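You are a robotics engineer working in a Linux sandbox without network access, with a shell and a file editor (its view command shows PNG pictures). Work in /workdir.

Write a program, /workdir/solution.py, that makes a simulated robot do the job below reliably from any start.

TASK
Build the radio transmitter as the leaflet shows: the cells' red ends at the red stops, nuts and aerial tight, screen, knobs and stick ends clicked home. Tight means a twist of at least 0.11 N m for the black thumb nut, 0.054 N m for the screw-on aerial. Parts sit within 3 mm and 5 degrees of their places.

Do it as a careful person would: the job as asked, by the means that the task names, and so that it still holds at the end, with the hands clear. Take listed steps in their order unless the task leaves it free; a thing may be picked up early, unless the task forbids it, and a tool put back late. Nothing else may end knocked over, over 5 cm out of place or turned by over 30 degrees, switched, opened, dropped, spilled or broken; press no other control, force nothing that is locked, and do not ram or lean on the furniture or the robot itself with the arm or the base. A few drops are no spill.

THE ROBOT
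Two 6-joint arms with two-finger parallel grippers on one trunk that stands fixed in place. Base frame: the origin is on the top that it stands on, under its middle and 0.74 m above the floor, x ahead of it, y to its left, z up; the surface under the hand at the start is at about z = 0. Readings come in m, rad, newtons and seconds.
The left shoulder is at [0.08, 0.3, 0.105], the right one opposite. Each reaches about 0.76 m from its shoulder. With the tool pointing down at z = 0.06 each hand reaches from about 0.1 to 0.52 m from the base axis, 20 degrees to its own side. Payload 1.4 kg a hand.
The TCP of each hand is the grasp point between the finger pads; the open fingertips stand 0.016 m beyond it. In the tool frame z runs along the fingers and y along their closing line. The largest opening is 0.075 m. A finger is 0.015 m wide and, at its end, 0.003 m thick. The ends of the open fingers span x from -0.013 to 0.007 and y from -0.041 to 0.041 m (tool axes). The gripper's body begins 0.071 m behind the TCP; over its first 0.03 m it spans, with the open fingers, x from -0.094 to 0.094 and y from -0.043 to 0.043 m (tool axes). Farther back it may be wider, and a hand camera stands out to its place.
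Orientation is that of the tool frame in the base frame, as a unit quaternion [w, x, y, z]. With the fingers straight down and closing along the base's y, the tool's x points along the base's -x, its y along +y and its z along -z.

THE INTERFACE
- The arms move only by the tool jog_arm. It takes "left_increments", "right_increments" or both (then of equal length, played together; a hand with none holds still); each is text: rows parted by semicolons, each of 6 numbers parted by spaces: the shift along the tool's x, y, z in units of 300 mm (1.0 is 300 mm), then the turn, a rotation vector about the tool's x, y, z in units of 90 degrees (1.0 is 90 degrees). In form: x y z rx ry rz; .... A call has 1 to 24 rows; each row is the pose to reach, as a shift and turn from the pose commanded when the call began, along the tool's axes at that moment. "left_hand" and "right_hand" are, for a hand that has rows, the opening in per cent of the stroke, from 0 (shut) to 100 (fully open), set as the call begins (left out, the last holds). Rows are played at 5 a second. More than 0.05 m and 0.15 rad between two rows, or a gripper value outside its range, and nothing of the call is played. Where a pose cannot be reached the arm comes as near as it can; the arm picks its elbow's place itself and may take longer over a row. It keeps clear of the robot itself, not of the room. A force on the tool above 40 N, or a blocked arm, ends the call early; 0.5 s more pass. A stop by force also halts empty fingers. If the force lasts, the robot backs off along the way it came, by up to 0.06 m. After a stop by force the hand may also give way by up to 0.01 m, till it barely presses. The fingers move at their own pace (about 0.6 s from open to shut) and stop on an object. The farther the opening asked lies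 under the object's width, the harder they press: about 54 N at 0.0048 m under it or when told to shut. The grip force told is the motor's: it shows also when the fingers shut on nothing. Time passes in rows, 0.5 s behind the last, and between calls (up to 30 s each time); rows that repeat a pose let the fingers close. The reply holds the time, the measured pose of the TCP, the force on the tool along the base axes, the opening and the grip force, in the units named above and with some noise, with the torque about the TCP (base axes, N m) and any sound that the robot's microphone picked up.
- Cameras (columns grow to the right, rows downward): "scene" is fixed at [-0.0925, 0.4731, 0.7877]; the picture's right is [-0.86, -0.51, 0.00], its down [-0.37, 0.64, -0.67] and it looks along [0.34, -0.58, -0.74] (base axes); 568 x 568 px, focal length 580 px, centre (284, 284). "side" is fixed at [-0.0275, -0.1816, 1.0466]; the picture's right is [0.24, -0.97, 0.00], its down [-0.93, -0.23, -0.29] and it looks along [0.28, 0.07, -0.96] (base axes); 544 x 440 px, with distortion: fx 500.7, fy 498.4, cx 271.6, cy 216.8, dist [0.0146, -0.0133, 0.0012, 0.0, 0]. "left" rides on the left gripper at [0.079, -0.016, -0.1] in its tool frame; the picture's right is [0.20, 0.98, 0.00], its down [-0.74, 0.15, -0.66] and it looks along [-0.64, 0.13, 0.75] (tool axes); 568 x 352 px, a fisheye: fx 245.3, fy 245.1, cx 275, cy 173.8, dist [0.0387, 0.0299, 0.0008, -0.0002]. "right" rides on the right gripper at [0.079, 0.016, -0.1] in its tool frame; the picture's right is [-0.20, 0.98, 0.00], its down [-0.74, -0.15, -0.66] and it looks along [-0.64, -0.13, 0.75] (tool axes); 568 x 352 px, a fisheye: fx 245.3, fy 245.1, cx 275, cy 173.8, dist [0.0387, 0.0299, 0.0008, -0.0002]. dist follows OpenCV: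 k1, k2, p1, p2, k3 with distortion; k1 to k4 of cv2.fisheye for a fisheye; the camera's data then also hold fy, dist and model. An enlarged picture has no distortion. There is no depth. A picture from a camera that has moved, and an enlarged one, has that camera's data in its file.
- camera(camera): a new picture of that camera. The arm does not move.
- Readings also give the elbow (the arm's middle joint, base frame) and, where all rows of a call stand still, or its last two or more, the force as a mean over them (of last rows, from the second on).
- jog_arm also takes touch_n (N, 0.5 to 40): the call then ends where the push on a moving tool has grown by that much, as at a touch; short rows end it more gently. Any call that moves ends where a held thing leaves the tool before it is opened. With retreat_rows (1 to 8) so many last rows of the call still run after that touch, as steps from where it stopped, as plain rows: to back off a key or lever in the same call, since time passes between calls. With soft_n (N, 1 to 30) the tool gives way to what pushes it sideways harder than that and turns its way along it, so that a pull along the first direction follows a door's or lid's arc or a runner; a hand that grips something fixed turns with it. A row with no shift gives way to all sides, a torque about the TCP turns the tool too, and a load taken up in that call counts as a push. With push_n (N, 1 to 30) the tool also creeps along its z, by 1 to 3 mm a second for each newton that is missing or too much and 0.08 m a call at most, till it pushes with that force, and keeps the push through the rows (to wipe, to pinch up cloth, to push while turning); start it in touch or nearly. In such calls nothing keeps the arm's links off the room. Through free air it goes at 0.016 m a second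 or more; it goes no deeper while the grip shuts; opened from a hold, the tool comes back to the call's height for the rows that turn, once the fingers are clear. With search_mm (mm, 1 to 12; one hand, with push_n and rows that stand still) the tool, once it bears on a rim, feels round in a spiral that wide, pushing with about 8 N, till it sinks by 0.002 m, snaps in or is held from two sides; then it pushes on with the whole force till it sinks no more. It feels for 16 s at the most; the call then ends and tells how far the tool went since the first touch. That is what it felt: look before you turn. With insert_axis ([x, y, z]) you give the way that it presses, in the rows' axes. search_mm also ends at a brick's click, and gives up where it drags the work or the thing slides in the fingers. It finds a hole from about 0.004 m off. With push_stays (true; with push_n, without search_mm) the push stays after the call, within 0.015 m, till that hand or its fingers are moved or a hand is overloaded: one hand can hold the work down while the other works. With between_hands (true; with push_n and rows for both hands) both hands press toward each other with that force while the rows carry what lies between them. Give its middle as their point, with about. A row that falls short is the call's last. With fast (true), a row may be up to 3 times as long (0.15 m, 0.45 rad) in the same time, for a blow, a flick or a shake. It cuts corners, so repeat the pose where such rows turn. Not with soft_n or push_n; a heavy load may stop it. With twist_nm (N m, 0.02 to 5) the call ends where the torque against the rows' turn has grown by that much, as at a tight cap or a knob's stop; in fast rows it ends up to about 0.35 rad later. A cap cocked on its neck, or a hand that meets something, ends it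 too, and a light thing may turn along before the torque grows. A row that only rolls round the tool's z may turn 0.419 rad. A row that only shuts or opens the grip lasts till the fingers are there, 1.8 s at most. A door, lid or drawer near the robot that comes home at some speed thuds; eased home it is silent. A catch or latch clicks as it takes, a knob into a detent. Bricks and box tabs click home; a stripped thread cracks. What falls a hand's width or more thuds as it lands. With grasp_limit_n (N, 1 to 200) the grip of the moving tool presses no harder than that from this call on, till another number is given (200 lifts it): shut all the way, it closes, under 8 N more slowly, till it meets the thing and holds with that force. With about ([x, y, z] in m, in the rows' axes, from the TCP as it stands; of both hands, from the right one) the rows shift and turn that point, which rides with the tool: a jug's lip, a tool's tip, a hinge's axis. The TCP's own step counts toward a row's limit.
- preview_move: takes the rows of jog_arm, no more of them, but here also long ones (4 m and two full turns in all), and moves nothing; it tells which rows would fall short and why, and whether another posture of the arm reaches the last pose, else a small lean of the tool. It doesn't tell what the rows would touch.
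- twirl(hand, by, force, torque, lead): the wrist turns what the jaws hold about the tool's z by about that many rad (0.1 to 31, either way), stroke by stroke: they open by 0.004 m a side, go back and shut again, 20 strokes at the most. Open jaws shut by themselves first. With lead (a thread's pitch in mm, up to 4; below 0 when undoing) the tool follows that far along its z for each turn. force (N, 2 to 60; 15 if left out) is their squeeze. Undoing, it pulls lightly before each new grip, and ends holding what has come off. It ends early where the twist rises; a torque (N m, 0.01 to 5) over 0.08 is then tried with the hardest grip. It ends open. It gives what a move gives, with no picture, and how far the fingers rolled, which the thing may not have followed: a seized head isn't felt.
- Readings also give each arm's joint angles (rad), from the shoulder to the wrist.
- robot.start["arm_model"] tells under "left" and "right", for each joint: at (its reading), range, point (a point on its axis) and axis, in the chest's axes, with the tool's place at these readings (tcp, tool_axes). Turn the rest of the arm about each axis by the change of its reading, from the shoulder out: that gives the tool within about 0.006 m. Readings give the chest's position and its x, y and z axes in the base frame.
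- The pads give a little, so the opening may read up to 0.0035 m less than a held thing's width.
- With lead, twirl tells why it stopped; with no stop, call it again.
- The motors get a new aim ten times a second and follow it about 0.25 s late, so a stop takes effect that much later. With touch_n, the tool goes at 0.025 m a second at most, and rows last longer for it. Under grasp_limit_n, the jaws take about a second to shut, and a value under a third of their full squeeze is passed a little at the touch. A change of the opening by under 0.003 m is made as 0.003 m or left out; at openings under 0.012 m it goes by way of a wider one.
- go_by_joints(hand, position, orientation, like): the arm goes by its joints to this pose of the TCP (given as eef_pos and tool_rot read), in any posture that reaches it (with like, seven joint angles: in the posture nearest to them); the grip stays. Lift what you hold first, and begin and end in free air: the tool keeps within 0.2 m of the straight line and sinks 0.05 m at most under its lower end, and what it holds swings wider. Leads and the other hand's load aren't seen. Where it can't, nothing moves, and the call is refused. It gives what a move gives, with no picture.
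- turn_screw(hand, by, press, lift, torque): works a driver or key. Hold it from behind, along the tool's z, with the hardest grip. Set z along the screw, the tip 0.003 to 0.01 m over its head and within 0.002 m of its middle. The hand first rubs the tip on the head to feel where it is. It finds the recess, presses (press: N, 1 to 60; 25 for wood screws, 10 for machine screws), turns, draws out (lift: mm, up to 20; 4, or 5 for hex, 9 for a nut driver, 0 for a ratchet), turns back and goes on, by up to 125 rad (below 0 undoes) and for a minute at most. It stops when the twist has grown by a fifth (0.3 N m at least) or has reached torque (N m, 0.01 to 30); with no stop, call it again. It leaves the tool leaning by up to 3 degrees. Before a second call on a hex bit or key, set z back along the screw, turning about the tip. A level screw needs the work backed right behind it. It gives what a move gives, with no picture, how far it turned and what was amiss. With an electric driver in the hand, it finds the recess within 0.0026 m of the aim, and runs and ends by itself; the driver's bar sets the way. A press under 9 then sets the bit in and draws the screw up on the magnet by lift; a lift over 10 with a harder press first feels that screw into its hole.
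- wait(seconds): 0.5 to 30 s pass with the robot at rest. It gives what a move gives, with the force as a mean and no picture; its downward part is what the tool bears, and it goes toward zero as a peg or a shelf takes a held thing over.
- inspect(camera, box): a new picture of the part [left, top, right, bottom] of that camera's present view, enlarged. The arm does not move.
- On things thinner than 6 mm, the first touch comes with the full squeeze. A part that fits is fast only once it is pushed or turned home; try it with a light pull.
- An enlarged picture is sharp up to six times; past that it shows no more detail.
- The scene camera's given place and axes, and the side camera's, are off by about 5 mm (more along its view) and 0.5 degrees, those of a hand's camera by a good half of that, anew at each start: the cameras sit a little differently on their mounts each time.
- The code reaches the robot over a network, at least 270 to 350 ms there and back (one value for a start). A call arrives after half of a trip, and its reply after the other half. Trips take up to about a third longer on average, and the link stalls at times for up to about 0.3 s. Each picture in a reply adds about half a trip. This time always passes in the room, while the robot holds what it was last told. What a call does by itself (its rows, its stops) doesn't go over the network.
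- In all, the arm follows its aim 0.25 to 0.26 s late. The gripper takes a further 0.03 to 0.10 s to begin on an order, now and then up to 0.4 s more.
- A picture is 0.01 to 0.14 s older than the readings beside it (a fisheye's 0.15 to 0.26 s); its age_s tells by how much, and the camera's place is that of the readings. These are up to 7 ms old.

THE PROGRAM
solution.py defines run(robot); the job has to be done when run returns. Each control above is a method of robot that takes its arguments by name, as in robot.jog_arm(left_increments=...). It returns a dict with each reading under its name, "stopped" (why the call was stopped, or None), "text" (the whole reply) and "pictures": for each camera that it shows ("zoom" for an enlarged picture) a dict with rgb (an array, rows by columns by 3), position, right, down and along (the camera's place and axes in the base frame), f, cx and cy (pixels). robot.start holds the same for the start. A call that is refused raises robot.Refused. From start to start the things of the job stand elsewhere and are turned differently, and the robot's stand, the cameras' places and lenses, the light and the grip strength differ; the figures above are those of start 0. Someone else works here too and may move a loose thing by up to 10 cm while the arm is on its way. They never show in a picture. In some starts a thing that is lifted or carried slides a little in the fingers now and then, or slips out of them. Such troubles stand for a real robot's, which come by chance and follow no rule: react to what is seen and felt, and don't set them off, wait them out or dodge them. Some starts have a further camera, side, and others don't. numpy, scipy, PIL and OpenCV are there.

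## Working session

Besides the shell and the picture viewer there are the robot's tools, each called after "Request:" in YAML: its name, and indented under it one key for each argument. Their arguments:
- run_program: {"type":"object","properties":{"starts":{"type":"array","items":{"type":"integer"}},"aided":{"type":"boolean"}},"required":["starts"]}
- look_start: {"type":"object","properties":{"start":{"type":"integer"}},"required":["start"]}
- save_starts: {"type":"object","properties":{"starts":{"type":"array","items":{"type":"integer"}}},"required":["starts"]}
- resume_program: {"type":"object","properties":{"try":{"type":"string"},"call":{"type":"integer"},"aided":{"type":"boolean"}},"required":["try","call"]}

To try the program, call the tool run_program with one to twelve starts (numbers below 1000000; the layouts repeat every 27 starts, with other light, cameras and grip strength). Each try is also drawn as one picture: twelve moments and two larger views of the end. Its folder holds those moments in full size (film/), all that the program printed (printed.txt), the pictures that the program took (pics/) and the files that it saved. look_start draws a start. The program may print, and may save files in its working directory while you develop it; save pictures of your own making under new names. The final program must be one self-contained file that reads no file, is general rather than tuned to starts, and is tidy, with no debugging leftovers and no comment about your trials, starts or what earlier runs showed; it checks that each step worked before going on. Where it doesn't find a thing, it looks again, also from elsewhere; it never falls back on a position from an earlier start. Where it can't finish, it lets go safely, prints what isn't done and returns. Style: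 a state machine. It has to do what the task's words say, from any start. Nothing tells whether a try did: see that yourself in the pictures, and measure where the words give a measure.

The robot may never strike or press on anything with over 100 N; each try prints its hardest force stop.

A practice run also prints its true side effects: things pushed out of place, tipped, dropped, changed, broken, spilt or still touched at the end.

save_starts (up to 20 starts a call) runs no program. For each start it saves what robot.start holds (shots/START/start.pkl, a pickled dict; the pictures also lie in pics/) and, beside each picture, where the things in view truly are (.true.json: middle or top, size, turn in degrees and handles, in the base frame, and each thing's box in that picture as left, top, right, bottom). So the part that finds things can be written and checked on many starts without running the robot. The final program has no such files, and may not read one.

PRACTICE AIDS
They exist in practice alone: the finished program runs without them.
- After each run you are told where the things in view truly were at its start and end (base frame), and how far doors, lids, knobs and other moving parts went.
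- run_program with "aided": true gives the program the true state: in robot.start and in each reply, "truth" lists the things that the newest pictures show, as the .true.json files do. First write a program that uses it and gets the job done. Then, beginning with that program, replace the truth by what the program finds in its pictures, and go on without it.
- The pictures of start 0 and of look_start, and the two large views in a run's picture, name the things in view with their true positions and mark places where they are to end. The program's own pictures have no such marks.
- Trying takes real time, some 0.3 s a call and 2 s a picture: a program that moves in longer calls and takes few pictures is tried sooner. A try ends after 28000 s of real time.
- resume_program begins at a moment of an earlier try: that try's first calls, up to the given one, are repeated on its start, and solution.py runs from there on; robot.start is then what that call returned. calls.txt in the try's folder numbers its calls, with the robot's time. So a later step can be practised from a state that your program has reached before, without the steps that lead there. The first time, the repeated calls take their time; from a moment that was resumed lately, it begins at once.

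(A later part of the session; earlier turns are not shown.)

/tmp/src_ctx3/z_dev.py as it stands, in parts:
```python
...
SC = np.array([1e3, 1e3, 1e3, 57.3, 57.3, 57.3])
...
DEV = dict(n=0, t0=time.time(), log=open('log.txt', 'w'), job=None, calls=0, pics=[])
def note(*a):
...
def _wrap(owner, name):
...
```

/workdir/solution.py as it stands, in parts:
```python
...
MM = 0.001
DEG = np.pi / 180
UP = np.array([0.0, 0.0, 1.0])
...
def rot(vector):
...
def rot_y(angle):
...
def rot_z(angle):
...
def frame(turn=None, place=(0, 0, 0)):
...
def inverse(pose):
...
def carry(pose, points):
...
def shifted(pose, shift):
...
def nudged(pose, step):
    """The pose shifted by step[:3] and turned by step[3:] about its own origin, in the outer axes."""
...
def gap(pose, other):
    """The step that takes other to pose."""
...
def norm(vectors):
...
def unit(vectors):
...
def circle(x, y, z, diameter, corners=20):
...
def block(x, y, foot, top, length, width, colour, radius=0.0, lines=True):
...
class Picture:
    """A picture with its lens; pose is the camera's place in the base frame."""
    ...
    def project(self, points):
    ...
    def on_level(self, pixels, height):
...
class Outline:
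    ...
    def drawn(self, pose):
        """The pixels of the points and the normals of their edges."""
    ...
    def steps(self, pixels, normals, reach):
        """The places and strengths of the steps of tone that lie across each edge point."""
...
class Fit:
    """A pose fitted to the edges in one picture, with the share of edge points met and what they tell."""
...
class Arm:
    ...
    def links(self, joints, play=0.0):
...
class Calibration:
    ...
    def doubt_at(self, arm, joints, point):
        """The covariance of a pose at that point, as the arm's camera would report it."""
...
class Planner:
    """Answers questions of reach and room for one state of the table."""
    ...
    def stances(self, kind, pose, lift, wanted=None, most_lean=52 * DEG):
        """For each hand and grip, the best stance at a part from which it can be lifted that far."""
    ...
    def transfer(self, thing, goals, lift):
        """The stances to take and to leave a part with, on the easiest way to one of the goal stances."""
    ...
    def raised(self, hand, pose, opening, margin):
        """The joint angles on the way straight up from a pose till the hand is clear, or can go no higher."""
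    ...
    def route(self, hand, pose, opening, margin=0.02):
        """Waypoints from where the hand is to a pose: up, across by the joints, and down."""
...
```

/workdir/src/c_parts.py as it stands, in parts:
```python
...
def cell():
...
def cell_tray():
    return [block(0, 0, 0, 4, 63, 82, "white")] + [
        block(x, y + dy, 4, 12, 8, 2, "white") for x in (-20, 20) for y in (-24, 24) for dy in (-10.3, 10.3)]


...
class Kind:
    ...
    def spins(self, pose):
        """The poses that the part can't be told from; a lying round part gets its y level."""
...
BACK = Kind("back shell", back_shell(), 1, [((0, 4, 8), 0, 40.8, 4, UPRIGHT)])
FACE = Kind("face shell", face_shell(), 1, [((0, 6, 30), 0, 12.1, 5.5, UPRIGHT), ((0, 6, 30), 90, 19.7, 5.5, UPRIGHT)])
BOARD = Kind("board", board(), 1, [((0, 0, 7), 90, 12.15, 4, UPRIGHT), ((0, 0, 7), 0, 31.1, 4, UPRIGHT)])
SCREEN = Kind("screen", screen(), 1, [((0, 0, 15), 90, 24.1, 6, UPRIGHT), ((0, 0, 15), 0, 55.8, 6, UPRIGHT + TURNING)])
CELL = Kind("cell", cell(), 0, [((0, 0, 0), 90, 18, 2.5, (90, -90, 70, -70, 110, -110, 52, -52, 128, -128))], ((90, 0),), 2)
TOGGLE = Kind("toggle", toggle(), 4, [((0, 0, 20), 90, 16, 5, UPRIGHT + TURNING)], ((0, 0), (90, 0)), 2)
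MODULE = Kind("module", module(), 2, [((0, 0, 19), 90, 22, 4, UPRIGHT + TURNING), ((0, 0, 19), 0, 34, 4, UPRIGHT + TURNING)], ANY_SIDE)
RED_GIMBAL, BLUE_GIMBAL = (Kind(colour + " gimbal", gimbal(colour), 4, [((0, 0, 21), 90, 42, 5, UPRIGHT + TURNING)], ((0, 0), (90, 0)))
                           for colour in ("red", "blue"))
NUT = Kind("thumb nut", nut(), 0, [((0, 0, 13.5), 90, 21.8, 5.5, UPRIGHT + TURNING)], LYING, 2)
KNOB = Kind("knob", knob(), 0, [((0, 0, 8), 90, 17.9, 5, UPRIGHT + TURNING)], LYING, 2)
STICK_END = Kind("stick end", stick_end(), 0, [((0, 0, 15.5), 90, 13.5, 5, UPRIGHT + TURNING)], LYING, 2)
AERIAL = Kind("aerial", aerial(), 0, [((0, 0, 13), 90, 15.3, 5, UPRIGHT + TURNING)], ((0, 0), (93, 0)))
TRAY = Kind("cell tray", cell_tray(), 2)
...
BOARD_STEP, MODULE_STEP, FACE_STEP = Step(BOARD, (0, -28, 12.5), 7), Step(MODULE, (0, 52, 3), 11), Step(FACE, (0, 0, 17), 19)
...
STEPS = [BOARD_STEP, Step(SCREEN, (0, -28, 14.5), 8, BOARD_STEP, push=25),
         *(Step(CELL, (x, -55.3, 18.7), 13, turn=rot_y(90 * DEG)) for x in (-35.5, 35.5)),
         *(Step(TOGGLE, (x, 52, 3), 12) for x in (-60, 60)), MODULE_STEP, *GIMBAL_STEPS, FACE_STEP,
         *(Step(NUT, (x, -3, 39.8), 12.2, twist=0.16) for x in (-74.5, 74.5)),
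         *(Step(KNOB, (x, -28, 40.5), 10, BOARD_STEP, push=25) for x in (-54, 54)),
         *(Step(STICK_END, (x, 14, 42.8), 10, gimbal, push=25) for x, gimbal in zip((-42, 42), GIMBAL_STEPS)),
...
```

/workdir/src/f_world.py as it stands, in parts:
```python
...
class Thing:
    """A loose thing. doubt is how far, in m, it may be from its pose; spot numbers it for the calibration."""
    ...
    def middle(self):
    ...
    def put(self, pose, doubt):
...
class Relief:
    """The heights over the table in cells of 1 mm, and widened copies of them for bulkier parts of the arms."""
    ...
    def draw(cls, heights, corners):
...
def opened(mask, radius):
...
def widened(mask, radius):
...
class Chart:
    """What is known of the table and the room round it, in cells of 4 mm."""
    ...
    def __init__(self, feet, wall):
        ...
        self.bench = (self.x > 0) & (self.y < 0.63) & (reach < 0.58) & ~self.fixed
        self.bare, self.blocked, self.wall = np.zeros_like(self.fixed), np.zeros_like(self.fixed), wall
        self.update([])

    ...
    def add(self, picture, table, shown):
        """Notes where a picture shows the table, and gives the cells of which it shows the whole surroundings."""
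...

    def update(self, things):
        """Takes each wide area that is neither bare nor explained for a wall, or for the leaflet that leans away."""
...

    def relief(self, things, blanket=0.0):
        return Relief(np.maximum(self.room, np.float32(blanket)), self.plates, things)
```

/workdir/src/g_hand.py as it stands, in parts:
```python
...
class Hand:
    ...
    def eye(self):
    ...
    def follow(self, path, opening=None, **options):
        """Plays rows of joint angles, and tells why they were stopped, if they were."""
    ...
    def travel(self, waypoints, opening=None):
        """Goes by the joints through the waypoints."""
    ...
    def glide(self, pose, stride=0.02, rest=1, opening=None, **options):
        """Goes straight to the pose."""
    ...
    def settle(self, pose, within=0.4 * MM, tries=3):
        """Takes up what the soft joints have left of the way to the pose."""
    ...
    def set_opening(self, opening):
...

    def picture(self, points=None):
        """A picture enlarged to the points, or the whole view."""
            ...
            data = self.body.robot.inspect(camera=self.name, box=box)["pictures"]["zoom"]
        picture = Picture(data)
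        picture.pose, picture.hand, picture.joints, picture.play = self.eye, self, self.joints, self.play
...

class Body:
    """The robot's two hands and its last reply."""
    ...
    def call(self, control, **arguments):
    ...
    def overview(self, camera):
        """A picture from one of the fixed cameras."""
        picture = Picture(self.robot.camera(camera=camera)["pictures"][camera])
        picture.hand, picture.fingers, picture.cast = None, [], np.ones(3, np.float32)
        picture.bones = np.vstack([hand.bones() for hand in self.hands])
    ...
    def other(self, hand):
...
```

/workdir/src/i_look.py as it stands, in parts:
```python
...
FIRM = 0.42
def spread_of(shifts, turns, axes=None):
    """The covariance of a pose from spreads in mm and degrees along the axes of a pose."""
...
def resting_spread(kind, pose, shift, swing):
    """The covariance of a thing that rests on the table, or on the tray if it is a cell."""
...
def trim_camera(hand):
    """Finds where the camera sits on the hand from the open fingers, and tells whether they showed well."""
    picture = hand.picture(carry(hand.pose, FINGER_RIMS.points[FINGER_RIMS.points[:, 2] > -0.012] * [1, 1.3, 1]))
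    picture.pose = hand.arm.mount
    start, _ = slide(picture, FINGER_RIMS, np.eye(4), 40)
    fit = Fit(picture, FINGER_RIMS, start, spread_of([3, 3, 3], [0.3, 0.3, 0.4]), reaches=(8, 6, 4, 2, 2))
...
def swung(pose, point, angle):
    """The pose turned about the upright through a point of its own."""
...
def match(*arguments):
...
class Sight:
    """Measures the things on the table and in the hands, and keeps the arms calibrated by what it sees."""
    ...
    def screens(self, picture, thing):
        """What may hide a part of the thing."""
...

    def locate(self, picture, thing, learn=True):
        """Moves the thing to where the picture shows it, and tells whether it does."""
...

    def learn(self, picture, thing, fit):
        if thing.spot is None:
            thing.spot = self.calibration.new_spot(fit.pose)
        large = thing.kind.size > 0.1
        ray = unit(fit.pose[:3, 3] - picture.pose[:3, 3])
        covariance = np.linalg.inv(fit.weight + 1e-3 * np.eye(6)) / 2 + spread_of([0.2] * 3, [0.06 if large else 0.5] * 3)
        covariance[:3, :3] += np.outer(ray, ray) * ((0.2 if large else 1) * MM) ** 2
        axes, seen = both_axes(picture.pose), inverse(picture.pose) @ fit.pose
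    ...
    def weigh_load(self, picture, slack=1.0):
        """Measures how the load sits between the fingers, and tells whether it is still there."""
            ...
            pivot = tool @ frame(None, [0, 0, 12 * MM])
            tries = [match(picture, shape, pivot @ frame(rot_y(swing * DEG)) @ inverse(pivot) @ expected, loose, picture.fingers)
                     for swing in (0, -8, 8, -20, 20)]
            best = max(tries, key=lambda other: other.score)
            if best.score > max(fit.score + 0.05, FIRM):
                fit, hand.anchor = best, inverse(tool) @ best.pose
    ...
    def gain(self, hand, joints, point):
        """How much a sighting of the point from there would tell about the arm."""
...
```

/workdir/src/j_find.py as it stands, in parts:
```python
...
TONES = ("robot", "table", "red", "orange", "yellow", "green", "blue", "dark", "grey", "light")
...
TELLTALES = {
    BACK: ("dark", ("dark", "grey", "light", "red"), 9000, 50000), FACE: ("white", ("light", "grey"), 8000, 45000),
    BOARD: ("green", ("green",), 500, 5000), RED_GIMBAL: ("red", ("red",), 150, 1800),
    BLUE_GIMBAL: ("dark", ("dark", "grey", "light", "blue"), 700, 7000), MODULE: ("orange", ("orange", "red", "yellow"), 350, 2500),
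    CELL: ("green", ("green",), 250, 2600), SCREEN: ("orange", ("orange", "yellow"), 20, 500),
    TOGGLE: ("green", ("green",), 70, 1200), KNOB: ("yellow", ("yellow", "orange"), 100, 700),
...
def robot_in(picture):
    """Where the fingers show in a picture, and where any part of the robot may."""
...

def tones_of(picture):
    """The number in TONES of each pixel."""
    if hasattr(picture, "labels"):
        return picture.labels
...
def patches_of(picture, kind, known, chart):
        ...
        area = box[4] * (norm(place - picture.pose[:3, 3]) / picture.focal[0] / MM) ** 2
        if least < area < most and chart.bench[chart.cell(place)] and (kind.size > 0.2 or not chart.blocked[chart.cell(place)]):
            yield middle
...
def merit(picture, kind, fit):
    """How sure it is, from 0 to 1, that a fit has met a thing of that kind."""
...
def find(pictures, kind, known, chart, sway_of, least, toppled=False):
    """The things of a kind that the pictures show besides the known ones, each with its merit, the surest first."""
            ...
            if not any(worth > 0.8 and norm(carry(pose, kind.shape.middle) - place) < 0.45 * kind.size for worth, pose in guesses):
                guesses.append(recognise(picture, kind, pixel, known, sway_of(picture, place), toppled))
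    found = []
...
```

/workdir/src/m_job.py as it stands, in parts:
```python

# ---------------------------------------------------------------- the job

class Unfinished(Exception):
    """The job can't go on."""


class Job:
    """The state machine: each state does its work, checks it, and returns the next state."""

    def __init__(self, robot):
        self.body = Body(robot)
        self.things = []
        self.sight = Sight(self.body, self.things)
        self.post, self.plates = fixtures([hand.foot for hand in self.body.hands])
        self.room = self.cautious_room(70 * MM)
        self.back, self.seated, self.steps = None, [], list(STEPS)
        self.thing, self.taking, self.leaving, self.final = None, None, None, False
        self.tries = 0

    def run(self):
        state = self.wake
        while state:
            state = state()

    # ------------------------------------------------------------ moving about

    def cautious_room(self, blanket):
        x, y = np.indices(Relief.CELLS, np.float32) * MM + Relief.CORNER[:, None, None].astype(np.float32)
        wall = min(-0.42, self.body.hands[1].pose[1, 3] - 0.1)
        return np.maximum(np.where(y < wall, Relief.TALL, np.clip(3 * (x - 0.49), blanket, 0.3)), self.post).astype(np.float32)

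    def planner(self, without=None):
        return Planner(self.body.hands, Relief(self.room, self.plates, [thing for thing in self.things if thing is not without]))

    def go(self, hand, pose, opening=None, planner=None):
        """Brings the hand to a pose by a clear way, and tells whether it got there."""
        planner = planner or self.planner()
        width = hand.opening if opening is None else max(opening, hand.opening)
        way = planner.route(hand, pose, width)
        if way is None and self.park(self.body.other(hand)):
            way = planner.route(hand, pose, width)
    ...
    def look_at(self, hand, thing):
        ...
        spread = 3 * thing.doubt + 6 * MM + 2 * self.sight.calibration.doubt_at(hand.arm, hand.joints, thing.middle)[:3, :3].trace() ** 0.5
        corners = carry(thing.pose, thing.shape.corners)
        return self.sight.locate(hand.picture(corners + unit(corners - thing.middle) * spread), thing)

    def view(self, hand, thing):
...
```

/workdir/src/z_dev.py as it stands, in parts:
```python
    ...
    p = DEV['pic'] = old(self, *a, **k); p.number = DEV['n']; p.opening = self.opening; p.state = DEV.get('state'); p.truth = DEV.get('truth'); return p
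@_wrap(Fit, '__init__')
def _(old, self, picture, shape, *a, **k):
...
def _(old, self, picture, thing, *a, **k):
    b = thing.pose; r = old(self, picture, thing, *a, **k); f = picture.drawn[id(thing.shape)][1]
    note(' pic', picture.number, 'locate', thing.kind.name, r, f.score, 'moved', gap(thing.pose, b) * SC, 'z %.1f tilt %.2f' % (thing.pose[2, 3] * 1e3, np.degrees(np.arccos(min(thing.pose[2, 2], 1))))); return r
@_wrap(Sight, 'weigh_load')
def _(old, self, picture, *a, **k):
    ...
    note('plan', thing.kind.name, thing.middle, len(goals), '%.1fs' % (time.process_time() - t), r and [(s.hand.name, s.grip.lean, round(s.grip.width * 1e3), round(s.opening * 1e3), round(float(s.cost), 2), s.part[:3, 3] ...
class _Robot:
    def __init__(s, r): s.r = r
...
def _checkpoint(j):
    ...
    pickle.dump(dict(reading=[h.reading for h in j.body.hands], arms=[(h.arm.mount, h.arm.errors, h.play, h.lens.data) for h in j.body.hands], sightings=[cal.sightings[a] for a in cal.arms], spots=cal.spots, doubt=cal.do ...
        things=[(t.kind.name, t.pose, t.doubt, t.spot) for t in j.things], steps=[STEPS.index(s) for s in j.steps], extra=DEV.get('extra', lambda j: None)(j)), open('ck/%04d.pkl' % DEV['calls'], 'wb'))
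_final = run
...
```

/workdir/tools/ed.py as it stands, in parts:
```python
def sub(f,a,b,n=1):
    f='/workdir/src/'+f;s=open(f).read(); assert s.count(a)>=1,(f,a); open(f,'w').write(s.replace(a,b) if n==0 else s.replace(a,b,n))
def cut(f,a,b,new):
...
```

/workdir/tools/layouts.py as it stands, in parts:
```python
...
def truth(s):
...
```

```bash
cd /workdir; PYTHONPATH=tools python - <<'E'
from ed import *
sub('c_parts.py','block(x, y + dy, 4, 12, 8, 2, "white")','block(x, y + dy, 4, 12, 8, 2, "white", lines=False)')
sub('f_world.py','''        self.bare, self.blocked, self.wall = np.zeros_like(self.fixed), np.zeros_like(self.fixed), wall
''','''        self.bare, self.explained, self.wall = np.zeros_like(self.fixed), np.zeros_like(self.fixed), wall
''')
cut('f_world.py','    def update(self','    def relief','''    def around(self, point, radius):
        return self.bench & (norm(self.points[..., :2] - point[:2]) < radius)

    def update(self, things):
        """Takes what is neither bare nor explained for a foreign thing, for a wall, or for the leaflet that leans away."""
        covered = np.zeros(Relief.CELLS, np.float32)
        for thing in things:
            Relief.draw(covered, carry(thing.pose, thing.shape.corners))
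        self.explained |= covered[::4, ::4] > 0
        unknown = ~(self.bare | self.fixed | self.explained)
        wide = widened(opened(unknown, 11), 3) & unknown
        self.wall = min([self.wall, *self.y[0, self.bare.sum(0) > 25] + 0.01])
        self.walled = wide & ((self.x > self.FRONT) | (self.y < self.wall))
        self.puzzling = opened(unknown & self.bench & ~self.walled & ~widened(self.explained, 2), 1)
        foot = np.maximum.accumulate(np.where(self.walled, 0, self.x), 0)
        foreign = wide | opened(unknown, 2) & ~widened(self.explained, 10)
        heights = np.where(foreign, np.minimum(self.UNSEEN + 4 * (self.x - foot), 0.3), 0)
        heights[(self.y < self.wall) | wide & (self.x > 0.68)] = Relief.TALL
        self.room = np.maximum(np.kron(heights.astype(np.float32), np.ones((4, 4), np.float32)), self.post)

''')
sub('j_find.py','(kind.size > 0.2 or not chart.blocked[chart.cell(place)])','not chart.walled[chart.cell(place)]')
cut('i_look.py','    def locate(','    def learn(','''    def sway(self, picture, point):
        """The covariance that the doubt about a camera's place adds to a pose seen at that point."""
        if picture.hand is None:
            return spread_of([8] * 3, [0.5] * 3)
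        return 4 * self.calibration.doubt_at(picture.hand.arm, picture.joints, point)

    def locate(self, picture, thing):
        """Moves the thing to where the picture shows it, and gives the fit; None if it doesn't show."""
        kind, upright = thing.kind, abs(thing.pose[2, 2]) > 0.7
        swing = min(thing.doubt / (0.6 * kind.size), 0.35)
        covariance = resting_spread(kind, thing.pose, thing.doubt, swing) + self.sway(picture, thing.pose[:3, 3])
        step = 5 * MM / kind.size
        yaws = sorted(np.arange(-int(2 * swing / step), int(2 * swing / step) + 1) * step, key=abs)
        if upright and not kind.turns:
            yaws = [0]
        elif kind is STICK_END:
            yaws += [yaw + np.pi for yaw in yaws]
        fit = match(picture, thing.shape, [swung(thing.pose, thing.shape.middle, yaw) for yaw in yaws], covariance,
                    self.screens(picture, thing), 4 if kind is STICK_END else 2)
        if fit.score < FIRM:
            return None
        thing.pose, thing.doubt = fit.pose, 1.5 * MM
        if thing.kind in (BACK, FACE) and abs(thing.pose[2, 3]) < 8 * MM + 3 * covariance[2, 2] ** 0.5 and fit.score > 0.6:
            self.learn(picture, thing, fit)
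        return fit

    def refine(self, picture, thing, shifts, turns):
        """The fit of a part that sits in the work with little play, given in mm and degrees."""
        return Fit(picture, thing.shape, thing.pose, spread_of(shifts, turns), self.screens(picture, thing), (8, 5, 3, 2))

''')
sub('i_look.py','''        large = thing.kind.size > 0.1
''','')
sub('i_look.py','[0.06 if large else 0.5] * 3','[0.06] * 3')
sub('i_look.py','((0.2 if large else 1) * MM) ** 2','(0.2 * MM) ** 2')
sub('i_look.py','''            tries = [match(picture, shape, pivot @ frame(rot_y(swing * DEG)) @ inverse(pivot) @ expected, loose, picture.fingers)
                     for swing in (0, -8, 8, -20, 20)]
            best = max(tries, key=lambda other: other.score)
''','''            poses = [pivot @ frame(rot_y(swing * DEG)) @ inverse(pivot) @ expected for swing in (0, -6, 6, -13, 13, -22, 22)]
            best = match(picture, shape, poses, loose, picture.fingers, 4)
''')
sub('i_look.py','''    picture.pose = hand.arm.mount
''','''    tones_of(picture)
    picture.pose = hand.arm.mount
''')
open('/workdir/src/m_job.py','w').write('''

# ---------------------------------------------------------------- the job

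class Unfinished(Exception):
    """The job can't go on."""


class Job:
    """The state machine: each state does its work, checks it, and returns the next state."""

    OVERHEAD = 55 * MM

    def __init__(self, robot):
        self.body = Body(robot)
        self.things, self.seated, self.steps = [], {}, list(STEPS)
        self.sight = Sight(self.body, self.things)
        self.first_wall = min(-0.42, self.body.hands[1].pose[1, 3] - 0.1)
        self.chart = Chart([hand.foot for hand in self.body.hands], self.first_wall)
        self.chance = np.random.default_rng(0)
        self.thing, self.taking, self.leaving, self.final, self.last_seen = None, None, None, False, None
        self.tries = 0

    def run(self):
        state = self.wake
        while state:
            try:
                state = state()
            except Slip:
                state = self.recover

    @property
    def back(self):
        return next((thing for thing in self.things if thing.kind is BACK), None)

    def loose(self, kind):
        return [thing for thing in self.things if thing.kind is kind and thing not in self.seated.values()]

    def missing(self, kind):
        return kind.count - sum(thing.kind is kind for thing in self.things)

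    # ------------------------------------------------------------ moving about

    def planner(self, without=None, blanket=0.0):
        return Planner(self.body.hands, self.chart.relief([thing for thing in self.things if thing is not without], blanket))

    def go(self, hand, pose, opening=None):
        """Brings the hand to a pose by a clear way, over all loose things if it can, and tells whether it got there."""
        width = hand.opening if opening is None else max(opening, hand.opening)
        for blanket in (self.OVERHEAD, 0.0):
            planner = self.planner(blanket=blanket)
            way = planner.route(hand, pose, width)
            if way is None and self.park(self.body.other(hand)):
                way = planner.route(hand, pose, width)
            if way is not None:
                return not hand.travel(way, opening)
        return False

    def park(self, hand):
        """Folds the arm away over its own side, and tells whether it had to move."""
        folded = np.array([0.1 * hand.side, -0.1, 1.6, 1.4, 0, np.clip(hand.joints[5], -0.5, 0.5)])
        if np.abs(hand.joints - folded)[:5].max() < 0.1:
            return False
        for blanket in (self.OVERHEAD, 0.0):
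            way = self.planner(blanket=blanket).route(hand, hand.arm.links(folded)[6, 0], hand.opening)
            if way is not None:
                return not hand.travel(way)
        return False

    def visit(self, hand, point, distance):
        """Brings the hand's camera over a point, and tells whether it could."""
        views = self.sight.views(hand, self.planner(blanket=self.OVERHEAD), point, distance, 0.02)
        if not len(views):
            return False
        eyes = (hand.arm.links(views)[6] @ hand.arm.camera())[:, :3, 3]
        costs = (0.15 * np.abs(views - hand.joints).sum(1) + 3 * np.abs(unit(eyes - point)[:, 2] - 0.95)
                 + 0.4 * self.chance.random(len(views)))
        return any(self.go(hand, hand.arm.links(views[number])[6, 0]) for number in np.argsort(costs)[:4])

    def frame_on(self, hand, thing):
        """A picture of a thing from where the hand is."""
        spread = 3 * thing.doubt + 6 * MM + self.sight.sway(hand.viewpoint, thing.middle)[:3, :3].trace() ** 0.5
        corners = carry(thing.pose, thing.shape.corners)
        return hand.picture(corners + unit(corners - thing.middle) * spread)

    # ------------------------------------------------------------ getting to know the arms and the table

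    def wake(self):
        """Finds how the cameras sit on the hands, and a shell to calibrate the arms by."""
        cameras = [camera for camera in ("scene", "side") if camera in self.body.robot.start["pictures"]]
        pictures = [self.body.overview(camera) for camera in cameras]
        for hand in self.body.hands:
            self.park(hand)
            trim_camera(hand)
        pictures += [self.body.overview(camera) for camera in cameras]
        self.take_stock(pictures, (BACK, FACE), 0.74)
        for distance in (0.4, 0.33, 0.44):
            if not self.things:
                self.take_stock(self.sweep(self.chart.around(np.array([0.28, 0]), 0.25), distance), (BACK, FACE), 0.7)
        if not self.things:
            raise Unfinished("neither shell is to be seen")
        for thing in self.things:
            thing.doubt = 0.01
        self.chart = Chart([hand.foot for hand in self.body.hands], self.first_wall)
        return self.calibrate

    def calibrate(self):
        """Looks at the shells with each hand from the sides that tell most about the arm's errors."""
        marks = list(self.things)
        for hand in self.body.hands:
            self.park(self.body.other(hand))
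            planner, seen = self.planner(blanket=self.chart.UNSEEN), 0
            for attempt in range(14):
                distances, margin = ((0.24, 0.32), 0.015) if seen > 1 else ((0.32, 0.4), 0.04)
                options = [(mark, joints) for mark in marks for distance in distances
                           for joints in self.sight.views(hand, planner, mark.middle, distance, margin)[attempt % 3::3]]
                if seen == 8 or not options:
                    break
                costs = [0.25 * np.abs(joints - hand.joints).sum() - self.sight.gain(hand, joints, mark.middle)
                         for mark, joints in options]
                for mark, joints in (options[number] for number in np.argsort(costs)[:6]):
                    way = planner.route(hand, hand.arm.links(joints)[6, 0], hand.opening)
                    if way is not None and not hand.travel(way):
                        seen += self.sight.locate(self.frame_on(hand, mark), mark) is not None
                        break
                for mark in marks:
                    if mark.spot is not None:
                        x, y, yaw = self.sight.calibration.spots[mark.spot]
                        mark.pose = frame(rot_z(yaw), [x, y, 0])
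            if seen < 3:
                raise Unfinished("the " + hand.name + " arm can't be calibrated")
        return self.survey

    def sweep(self, wanted, distance):
        """Pictures from that distance which between them show the wanted cells of the chart."""
        pictures, wanted, chart, span = [], wanted.copy(), self.chart, 0.38 * distance
        for hand in sorted(self.body.hands, key=lambda hand: hand.pose[1, 3] * hand.side):
            while True:
                own = wanted & (chart.y * hand.side >= 0) & (chart.y > chart.wall - 0.12)
                amount = cv2.boxFilter(own.astype(np.float32), -1, (int(1.4 * span / chart.PITCH) | 1,) * 2, normalize=False)
                if amount.max() < (150 if distance > 0.35 else 8):
                    break
                pull = cv2.GaussianBlur(amount, (0, 0), 6) * np.exp(-norm(chart.points - hand.pose[:3, 3]) / 0.35)
                point = chart.points[np.unravel_index((pull * (own | (amount > 400))).argmax(), pull.shape)]
                if abs(point[1]) < 0.2:
                    self.park(self.body.other(hand))
                if self.visit(hand, point, distance):
                    pictures.append(hand.picture(point, span))
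                    labels = tones_of(pictures[-1])
                    wanted &= ~chart.add(pictures[-1], labels == TONES.index("table"), labels > 0)
                    chart.update(self.things)
                wanted &= ~chart.around(point, 0.05)
        return pictures

    def take_stock(self, pictures, kinds, least, toppled=False):
        """Adds the missing things of those kinds that the pictures show."""
        for kind in kinds:
            if self.missing(kind):
                found = find(pictures, kind, self.things, self.chart, self.sight.sway, least - 0.12 * (kind is TRAY), toppled)
                self.things += [thing for _, thing in found[:self.missing(kind)]]
                self.chart.update(self.things)

    def survey(self):
        """Looks over the whole table, then closer at what is not explained."""
        self.take_stock(self.sweep(self.chart.bench, 0.36), TELLTALES, 0.73)
        for distance, least in ((0.27, 0.71), (0.22, 0.68)):
            if any(self.missing(kind) for kind in TELLTALES if kind is not TRAY):
                self.take_stock(self.sweep(self.chart.puzzling, distance), TELLTALES, least, True)
        return self.choose

    def search(self):
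        """Looks for a part that isn't where it was: near that place first, then everywhere."""
        kind = self.steps[0].kind if self.back else BACK
        rounds = [(self.chart.bench, 0.33, 0.7), (self.chart.bench, 0.26, 0.64)]
        if self.last_seen is not None:
            rounds[:0] = [(self.chart.around(self.last_seen, radius), 0.28, least) for radius, least in ((0.06, 0.72), (0.14, 0.68))]
        missing = self.missing(kind)
        for wanted, distance, least in rounds:
            self.take_stock(self.sweep(wanted, distance), TELLTALES, least, True)
            if self.missing(kind) < missing:
                return self.choose
        if self.back and self.loose(kind):
            return self.choose
        raise Unfinished("the " + kind.name + " is nowhere to be seen")

    def lose(self, thing):
        self.last_seen = thing.middle
        self.things.remove(thing)
        return self.search

    def recover(self):
        """Opens the hand that has lost its load, and has the load looked for."""
        for hand in self.body.hands:
            if hand.load:
                self.last_seen, hand.load = hand.pose[:3, 3], None
                hand.set_opening(hand.grip.width + 8 * MM)
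        return self.search

    # ------------------------------------------------------------ the steps of the leaflet

    def seat_of(self, step):
        if step.on:
            return self.seated[step.on].pose @ inverse(step.on.seat) @ step.seat
        return self.back.pose @ step.seat

    def locate_work(self, picture):
        """Moves the shell and all that is in it to where the picture shows it, and tells whether it does."""
        mark = self.seated.get(FACE_STEP, self.back)
        before, mark.spot, mark.doubt = mark.pose, None, max(mark.doubt, 2.5 * MM)
        if not self.sight.locate(picture, mark):
            return False
        for thing in {self.back, *self.seated.values()} - {mark}:
            thing.pose = mark.pose @ inverse(before) @ thing.pose
        return True

    def choose(self):
        """Picks the next step's part, and how to bring it to its seat."""
        if not self.steps:
            return self.withdraw
        step = self.steps[0]
        self.tries += 1
        if self.tries > 12:
            raise Unfinished("the " + step.kind.name + " would not go in")
        if not self.back or not self.loose(step.kind):
            return self.search
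        self.thing = min(self.loose(step.kind), key=lambda thing: (thing is not self.thing, norm(thing.middle - self.back.middle)))
        planner = self.planner(self.thing)
        goals = planner.stances(step.kind, self.seat_of(step), step.rise + 0.03, most_lean=DEG if step.push or step.twist else 25 * DEG)
        way = planner.transfer(self.thing, goals, 0.045)
        if way is None:
            raise Unfinished("no way to bring the " + step.kind.name + " to its place")
        self.taking, self.leaving = way
        self.final = self.leaving in goals.values()
        return self.approach

    def approach(self):
        """Looks at the part from just above it."""
        hand, thing, stance = self.taking.hand, self.thing, self.taking
        self.park(self.body.other(hand))
        hover = self.planner(blanket=self.OVERHEAD).raised(hand, stance.tool, stance.opening, 5 * MM)[-1]
        if not self.go(hand, hand.arm.links(hover)[6, 0], stance.opening):
            return self.choose
        before, thing.doubt = thing.pose, max(thing.doubt, 4 * MM)
        picture = self.frame_on(hand, thing)
        fit = self.sight.locate(picture, thing)
        if not fit or merit(picture, thing.kind, fit) < 0.5:
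            return self.lose(thing)
        part = min(thing.kind.spins(thing.pose), key=lambda pose: norm(gap(pose, stance.part)[3:]))
        if norm(thing.middle - carry(before, thing.shape.middle)) > 8 * MM or norm(gap(part, stance.part)[3:]) > 15 * DEG:
            return self.choose
        stance.part = part
        return self.grasp

    def grasp(self):
        hand, thing, stance = self.taking.hand, self.thing, self.taking
        tool, above = stance.part @ stance.grip.pose, hand.pose
        hand.glide(shifted(tool, (above[2, 3] - tool[2, 3] - 0.01) * UP), rest=0)
        hand.glide(shifted(tool, 1.5 * MM * UP), stride=0.008, touch_n=15)
        hand.settle(tool)
        held = inverse(hand.pose) @ stance.part
        hand.follow([hand.joints] * 5, 0)
        if abs(hand.opening - stance.grip.width + 1.5 * MM) > 3.5 * MM:
            hand.set_opening(stance.opening)
            hand.glide(above)
            return self.choose
        hand.anchor = hand.in_hand = self.squared(held, stance.grip)
        hand.load, hand.grip = thing, stance.grip
        self.things.remove(thing)
        hand.glide(shifted(hand.pose, 0.025 * UP), stride=0.01)
        self.sight.weigh_load(hand.picture(self.framing(hand)))
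        return self.align if self.final else self.set_down

    @staticmethod
    def squared(held, grip):
        """How a part sits in the hand once the pads have centred and squared it."""
        nominal = inverse(grip.pose)
        pivot = np.array([0, 0, 12 * MM])
        miss = gap(shifted(held, -pivot) @ inverse(shifted(nominal, -pivot)), np.eye(4)) * [1, 0, 1, 0, 1, 0]
        return frame(None, pivot) @ nudged(np.eye(4), miss) @ shifted(nominal, -pivot)

    @staticmethod
    def framing(hand, *others):
        pose = hand.pose @ hand.in_hand
        corners = carry(pose, hand.load.shape.corners)
        return np.vstack([corners + unit(corners - carry(pose, hand.load.shape.middle)) * 0.012, *others])

    def set_down(self):
        """Stands the load on the table."""
        hand, thing, stance = self.leaving.hand, self.thing, self.leaving
        if not self.go(hand, shifted(stance.part, 0.02 * UP) @ inverse(hand.in_hand)):
            raise Unfinished("no way")
        self.sight.weigh_load(hand.picture(self.framing(hand)))
        tool = stance.part @ inverse(hand.in_hand)
        hand.glide(shifted(tool, 3 * MM * UP), stride=0.008)
        hand.glide(shifted(tool, -0.5 * MM * UP), stride=0.002, touch_n=8)
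        self.release(hand, stance.opening)
        if not self.sight.locate(self.frame_on(hand, thing), thing):
            return self.lose(thing)
        return self.choose

    def release(self, hand, opening):
        thing, hand.load = hand.load, None
        thing.put(hand.pose @ hand.in_hand, 3 * MM)
        self.things.append(thing)
        hand.follow([hand.joints] * 2, opening)
        hand.glide(shifted(hand.pose, 0.03 * UP), stride=0.008)

    def align(self):
        """Holds the load just over its guide."""
        hand, step, stance = self.leaving.hand, self.steps[0], self.leaving
        spin = inverse(self.seat_of(step)) @ stance.part

        def tool_at(height):
            return shifted(self.seat_of(step), height * self.back.pose[:3, 2]) @ spin @ inverse(hand.in_hand)

        hover = self.planner().raised(hand, tool_at(step.rise + 20 * MM), hand.opening, 6 * MM)[-1]
        if not self.go(hand, hand.arm.links(hover)[6, 0]):
            raise Unfinished("no way")
        for attempt in range(5):
            around = carry(self.seat_of(step), circle(0, 0, 0, 70, 8)) + [0, 0, step.rise]
            picture = hand.picture(self.framing(hand, around))
            if not self.locate_work(picture):
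                raise Unfinished("can't see")
            self.sight.weigh_load(picture)
            guide = self.seated.get(step.on, self.back)
            if attempt == 0 and (step.on or FACE_STEP in self.seated):
                fit = self.sight.refine(picture, guide, [0.8, 0.8, 0.2], [0.2, 0.2, 0.5])
                note("guide", fit.score, fit.count, gap(fit.pose, guide.pose) * SC)
                if fit.score > FIRM:
                    guide.pose = fit.pose
            target = tool_at(step.rise + 2 * MM)
            miss = gap(target @ hand.in_hand, hand.pose @ hand.in_hand)
            note("miss", miss * SC)
            if norm(miss[:2]) < 0.4 * MM and abs(miss[2]) < 1.5 * MM:
                break
            if attempt == 0:
                hand.glide(shifted(target, -miss[2] * UP), rest=0)
                hand.glide(target, stride=0.006, touch_n=15)
            hand.settle(target, 0.25 * MM)
        self.home = tool_at(0)
        return self.insert

    def insert(self):
        hand, step = self.leaving.hand, self.steps[0]
        hand.glide(shifted(self.home, -1 * MM * UP), stride=0.003, touch_n=10)
        note("left", gap(self.home, hand.pose) * SC)
        self.sight.weigh_load(hand.picture(self.framing(hand)), 2)
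        return self.fasten

    def fasten(self):
        hand, step = self.leaving.hand, self.steps[0]
        if step.push:
            hand.follow([hand.joints] * 10, push_n=step.push)
            note("left", gap(self.home, hand.pose) * SC)
            self.sight.weigh_load(hand.picture(self.framing(hand)), 2)
        if step.twist:
            for _ in range(4):
                reply = self.body.call("twirl", hand=hand.name, by=15, lead=1.0, torque=step.twist)
                note("left", gap(self.home, hand.pose) * SC)
                if reply["stopped"]:
                    break
        self.release(hand, self.leaving.opening)
        return self.check

    def check(self):
        hand, step, thing = self.leaving.hand, self.steps[0], self.thing
        picture = hand.picture(carry(self.seat_of(step), circle(0, 0, 0, 110, 8)))
        self.locate_work(picture)
        seat = thing.pose = self.seat_of(step)
        fit = match(picture, thing.shape, [seat], spread_of([0.7, 0.7, 4], [3, 3, 2]), self.sight.screens(picture, thing))
        note("check", step.kind.name, fit.score, gap(inverse(self.back.pose) @ fit.pose, step.seat) * SC)
        miss = gap(fit.pose, seat)
        thing.pose = nudged(seat, miss * [1, 1, 0, 0, 0, 1])
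        self.seated[self.steps.pop(0)] = thing
        self.tries = 0
        return self.choose

    def withdraw(self):
        for hand in self.body.hands:
            self.park(hand)


def run(robot):
    try:
        Job(robot).run()
    except Unfinished as reason:
        print("Not done:", reason)
''')
sub('m_job.py','self.sight.sway(hand.viewpoint, thing.middle)[:3, :3].trace() ** 0.5','self.sight.sway(hand, hand.joints, thing.middle)[:3, :3].trace() ** 0.5')
sub('i_look.py','''    def sway(self, picture, point):
        """The covariance that the doubt about a camera's place adds to a pose seen at that point."""
        if picture.hand is None:
            return spread_of([8] * 3, [0.5] * 3)
        return 4 * self.calibration.doubt_at(picture.hand.arm, picture.joints, point)
''','''    def sway(self, hand, joints, point):
        """The covariance that the doubt about the place of a hand's camera, or of a fixed one, adds to a pose at that point."""
        return 4 * self.calibration.doubt_at(hand.arm, joints, point) if hand else spread_of([8] * 3, [0.5] * 3)
''')
sub('i_look.py','self.sway(picture, thing.pose[:3, 3])','self.sway(picture.hand, picture.joints, thing.pose[:3, 3])')
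sub('j_find.py','sway_of(picture, place)','sway_of(picture.hand, picture.joints, place)')
sub('g_hand.py','picture.hand, picture.fingers, picture.cast = None, [], np.ones(3, np.float32)','picture.hand, picture.joints, picture.fingers, picture.cast = None, None, [], np.ones(3, np.float32)')
cut('g_hand.py','    def picture(self','        picture = Picture(data)','''    def picture(self, points, margin=0.0):
        """A picture enlarged to the points and a margin in m round them."""
        self.lens.pose = self.eye
        points = np.atleast_2d(points)
        pixels = np.clip(self.lens.project(points), 0, self.lens.size)
        margin *= self.lens.focal[0] / norm(points.mean(0) - self.lens.pose[:3, 3])
        side = np.clip(np.ptp(pixels, axis=0).max() + 2 * margin, 64, 300)
        corner = np.clip((pixels.min(0) + pixels.max(0) - side) / 2, 0, self.lens.size - side)
        box = [int(n) for n in (*corner, *(corner + side))]
        data = self.body.robot.inspect(camera=self.name, box=box)["pictures"]["zoom"]
''')
sub('m_job.py','''        corners = carry(thing.pose, thing.shape.corners)
        return hand.picture(corners + unit(corners - thing.middle) * spread)
''','''        return hand.picture(carry(thing.pose, thing.shape.corners), spread)
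''')
sub('z_dev.py',"f = picture.drawn[id(thing.shape)][1]\n","f = picture.drawn[id(thing.shape)][1]; r_ = r; r = bool(r)\n")
sub('z_dev.py',"1))))); return r\n@_wrap(Sight, 'weigh","1))))); return r_\n@_wrap(Sight, 'weigh")
sub('z_dev.py',"        state = state()\n","        try: state = state()\n        except Slip: note('SLIP'); state = self.recover\n")
sub('z_dev.py',"class _Robot:","""@_wrap(globals(), 'find')
def _(old, pictures, kind, known, chart, sway, least, *a):
    t = time.process_time(); r = old(pictures, kind, known, chart, sway, .5, *a)
    note('find', kind.name, len(pictures), '%.1fs' % (time.process_time() - t), *['%.2f %s z%.1f' % (w, x.middle[:2].round(3).tolist(), x.pose[2, 2]) for w, x in r[:4]]); return [x for x in r if x[0] > least]
@_wrap(globals(), 'merit')
def _(old, *a):
    r = old(*a)
    if DEV['state'][0] == 'approach': note('merit', r)
    return r
@_wrap(Job, 'sweep')
def _(old, self, *a):
    r = old(self, *a); c = self.chart; note('sweep', [p.number for p in r], 'wall', float(c.wall))
    cv2.imwrite('chart%03d.png' % DEV['n'], np.dstack([c.puzzling * 255, c.bare * 90, np.clip(c.room[::4, ::4] * 900, 0, 255)]).astype(np.uint8)[::-1, ::-1]); return r
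class _Robot:""")
sub('z_dev.py',"things=[(t.kind.name, t.pose, t.doubt, t.spot) for t in j.things], steps=[STEPS.index(s) for s in j.steps], extra=DEV.get('extra', lambda j: None)(j))",
 "things=[(t.kind.name, t.pose, t.doubt, t.spot) for t in j.things], steps=[STEPS.index(s) for s in j.steps], seated={STEPS.index(s): j.things.index(t) for s, t in j.seated.items()},\n        casts=[h.cast for h in j.body.hands], chart=(np.packbits(j.chart.bare), np.packbits(j.chart.explained), j.chart.wall))")
sub('z_dev.py',"@_wrap(Fit, '__init__')","""@_wrap(Body, 'overview')
def _(old, self, *a):
    DEV['calls'] += 1; return old(self, *a)
@_wrap(Fit, '__init__')""")
E
cat > tools/fake.py <<'E'
"""a kinematic stand-in for the robot: no physics, blank pictures; vision is patched to agree"""
import sys,os,pickle,numpy as np
n=int(sys.argv[1]);sys.path.insert(0,'/workdir');sys.path.insert(0,'/workdir/tools');os.makedirs(f'/tmp/fake/{n}',exist_ok=True);os.chdir(f'/tmp/fake/{n}')
import solution as S
from solution import *
from layouts import truth
class Fake:
    class Refused(Exception): pass
    def __init__(s,n):
        s.start=pickle.load(open(f'/workdir/shots/{n}/start.pkl','rb'));s.start['truth']=truth(n);s.r=dict(s.start);s.r['text']='';s.r['stopped']=None
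    def jog_arm(s,**k):
        r=s.r=dict(s.r,stopped=None)
        for h in('left','right'):
            if h+'_increments' not in k: continue
            q=r[h+'_tool_rot'];A=S.frame(S.Rotation.from_quat(list(q[1:])+[q[0]]).as_matrix(),r[h+'_eef_pos']);P=A
            rows=k[h+'_increments'].split(';');assert len(rows)<=24
            for row in rows:
                v=np.array(row.split(),float);N=A@S.frame(S.rot(v[3:]*np.pi/2),v[:3]*.3);d=S.gap(N,P);P=N
                if S.norm(d[:3])>.05 or S.norm(d[3:])>.15: raise s.Refused(str(d))
            q=S.Rotation.from_matrix(P[:3,:3]).as_quat();r[h+'_tool_rot']=[q[3],*q[:3]];r[h+'_eef_pos']=list(P[:3,3]);r['time_s']+=.2*len(rows)+.8
            if h+'_hand' in k: r[h+'_opening']=k[h+'_hand']*.00075 or S.DEV['job'].taking.grip.width-.001
        return r
    def twirl(s,**k): s.r=dict(s.r,stopped='tight');return s.r
    def camera(s,camera): return s.start
    def inspect(s,camera,box):
        assert 0<=box[0]<box[2]<=568 and 0<=box[1]<box[3]<=352,box
        f=245*568/(box[2]-box[0]);c=np.array([box[0]+box[2],box[1]+box[3]])/2-[275,174]
        return {'pictures':{'zoom':dict(s.start['pictures'][camera],rgb=np.zeros((568,568,3),np.uint8),model=None,dist=None,f=f,fy=f,cx=284-c[0]*f/245,cy=284-c[1]*f/245)}}
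def init(self,picture,shape,pose,*a,**k):
    self.picture,self.pose,self.score,self.count,self.weight,self.picture_pose=picture,pose,.8,100,np.diag([1e7]*3+[1e5]*3),picture.pose;picture.drawn[id(shape)]=shape,self
T=[]
for t in truth(n):
    m=t['name'];k=[v for w,v in(('back',BACK),('face',FACE),('board',BOARD),('screen',SCREEN),('cell',CELL),('toggle',TOGGLE),('module',MODULE),('red',RED_GIMBAL),('blue',BLUE_GIMBAL),('nut',NUT),('knob',KNOB),('stick end',STICK_END)) if w in m][0]
    T.append(Thing(k,frame(rot_z(t['yaw']*DEG)@rot_y(np.pi/2),t['centre']) if k is CELL else frame(rot_z(t['yaw']*DEG),t['centre'][:2]+[0])@k.stances[k is STICK_END],.004))
rng=np.random.default_rng(n);WALL=min([t.middle[1]-.09 for t in T]+[-.43]);FOOT=max([t.middle[0]+t.kind.size*.4+.02 for t in T if abs(t.middle[1])<.2]+[.48])
for k in TELLTALES:
    while k is not TRAY and sum(t.kind is k for t in T)<k.count:
        p=rng.uniform([.1,WALL+.08],[.46,.1]);t=Thing(k,frame(rot_z(rng.uniform(0,7)),[*p,0])@k.stances[k in(STICK_END,AERIAL)],.004)
        if all(norm(t.middle-o.middle)>.03+(o.kind.size+k.size)*.45 for o in T) and .12<norm(p-[.06,-.3])<.5: T.append(t)
def tones(p):
    if not hasattr(p,'labels'):
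        q=p.on_level(np.stack(np.meshgrid(*(np.arange(2,s,4) for s in p.size)),2),0);x,y=q[...,0],q[...,1]
        tab=(y>WALL)&(x>-.05)&(x<.72)&~((x>FOOT)&(abs(y)<.2));p.labels=np.where(robot_in(p)[1],0,cv2.resize(np.where(tab,1,9).astype(np.uint8),tuple(p.size),interpolation=0)).astype(np.uint8)
    return p.labels
S.Fit.__init__=init;S.slide=lambda picture,shape,pose,*a:(pose,1);S._flush=lambda:0;S.tones_of=tones;S.merit=lambda *a:.8
S.find=lambda pictures,kind,known,*a:[(.9,t) for t in T if t.kind is kind and t not in known]
S.run(Fake(n))
E
tools/build.sh src/z_dev.py; export OMP_NUM_THREADS=1 OPENBLAS_NUM_THREADS=1; time (python tools/fake.py 0 & python tools/fake.py 13; wait); grep -E '^.{12}(==|sweep|plan|end)' /tmp/fake/0/log.txt | grep -vE '== (appr|grasp|align|insert|fasten|check|set_down)' | cut -c1-250 | head -70
```

```text
2114 solution.py
Not done: the right arm can't be calibrated
Still running in the background as job /tmp/bash_jobs.1000/67857386e4fd (pid 3123).
```

```bash
kill -- -$(cat /tmp/bash_jobs.1000/67857386e4fd/pid); cd /tmp/fake; wc -l 0/log.txt 13/log.txt; for s in 0 13; do grep -E '^.{12}(==|sweep|plan|end)' $s/log.txt | cut -c1-200 | head -8; tail -n 12 $s/log.txt | cut -c1-200; done
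```

```text
  46 0/log.txt
  23 13/log.txt
  69 total
   0    0.0 == wake board real 0 cpu 2
   8    3.6 == calibrate board real 1 cpu 3
  43   64.4 == survey board real 4 cpu 5
  39   60.6  pic 16 locate back shell True 0.8 moved [ 0.  0.  0.  0. -0.  0.] z 0.0 tilt 0.00
  40   62.2    travel right 1 q [ 0.69 -0.49  2.3   0.84 -0.67 -1.3 ] left [ 0. -0.  0. -0. -0.  0.]
  41   62.2  pic 17 locate back shell True 0.8 moved [ 0. -0.  0. -0. -0.  0.] z 0.0 tilt 0.00
  42   64.4    travel right 1 q [ 0.8  -0.31  2.27  0.39 -0.1  -0.54] left [ 0. -0. -0.  0.  0.  0.]
  43   64.4  pic 18 locate face shell True 0.8 moved [ 0.  0.  0.  0. -0.  0.] z 0.0 tilt 0.00
  43   64.4 == survey board real 4 cpu 5
  44   68.8    travel right 1 q [ 0.37 -0.46  1.89  1.36 -0.27  1.17] left [ 0. -0. -0.  0.  0. -0.]
  46   71.0    travel right 1 q [-0.4  -0.48  1.9   1.37 -0.26  1.17] left [0. 0. 0. 0. 0. 0.]
  48   73.2    travel right 1 q [-0.04  0.3   1.19  1.4  -0.37  0.84] left [-0. -0.  0. -0. -0.  0.]
  50   76.0    travel right 1 q [-0.23  0.13  1.42  1.15  0.01  1.79] left [ 0.  0.  0.  0. -0.  0.]
  52   78.6    travel right 1 q [-1.29 -0.48  2.16  0.95 -0.53  1.86] left [ 0.  0.  0. -0.  0.  0.]
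  54   80.4    travel right 1 q [-1.88 -0.51  1.97  1.35 -0.45  1.35] left [-0. -0.  0. -0.  0.  0.]
   0    0.0 == wake board real 0 cpu 2
   7    1.8 == calibrate board real 2 cpu 3
  25   32.0 end real 60 cpu 61
  15   17.6    travel left 2 q [-0.72  0.37  1.48  0.86  0.05 -1.69] left [-0.  0. -0. -0.  0. -0.]
  16   17.6  pic 6 locate face shell True 0.8 moved [-0.  0. -0. -0.  0.  0.] z -0.0 tilt 0.00
  17   20.4    travel left 2 q [-0.81  0.67  1.2   1.23  0.75 -1.09] left [ 0. -0.  0.  0. -0.  0.]
  18   20.4  pic 7 locate back shell True 0.8 moved [ 0.  0.  0.  0. -0. -0.] z 0.0 tilt 0.00
  19   23.6    travel left 3 q [-1.45  0.69  0.84  1.45 -0.4  -1.2 ] left [ 0.  0. -0.  0. -0.  0.]
  20   23.6  pic 8 locate back shell True 0.8 moved [-0.  0.  0.  0.  0.  0.] z 0.0 tilt 0.00
  21   27.6    travel left 2 q [-1.37 -0.38  2.26  0.46 -0.11 -0.6 ] left [-0.  0.  0.  0. -0. -0.]
  22   27.6  pic 9 locate back shell True 0.8 moved [0. 0. 0. 0. 0. 0.] z 0.0 tilt 0.00
  23   29.4    travel left 1 q [-0.9  -0.2   2.17  0.38 -0.11 -0.59] left [-0.  0.  0. -0.  0. -0.]
  24   29.4  pic 10 locate face shell True 0.8 moved [ 0. -0. -0.  0.  0. -0.] z -0.0 tilt 0.00
  25   32.0    travel left 1 q [ 0.1 -0.1  1.6  1.4 -0.  -0.5] left [-0.  0.  0. -0.  0. -0.]
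  25   32.0 end real 60 cpu 61
```

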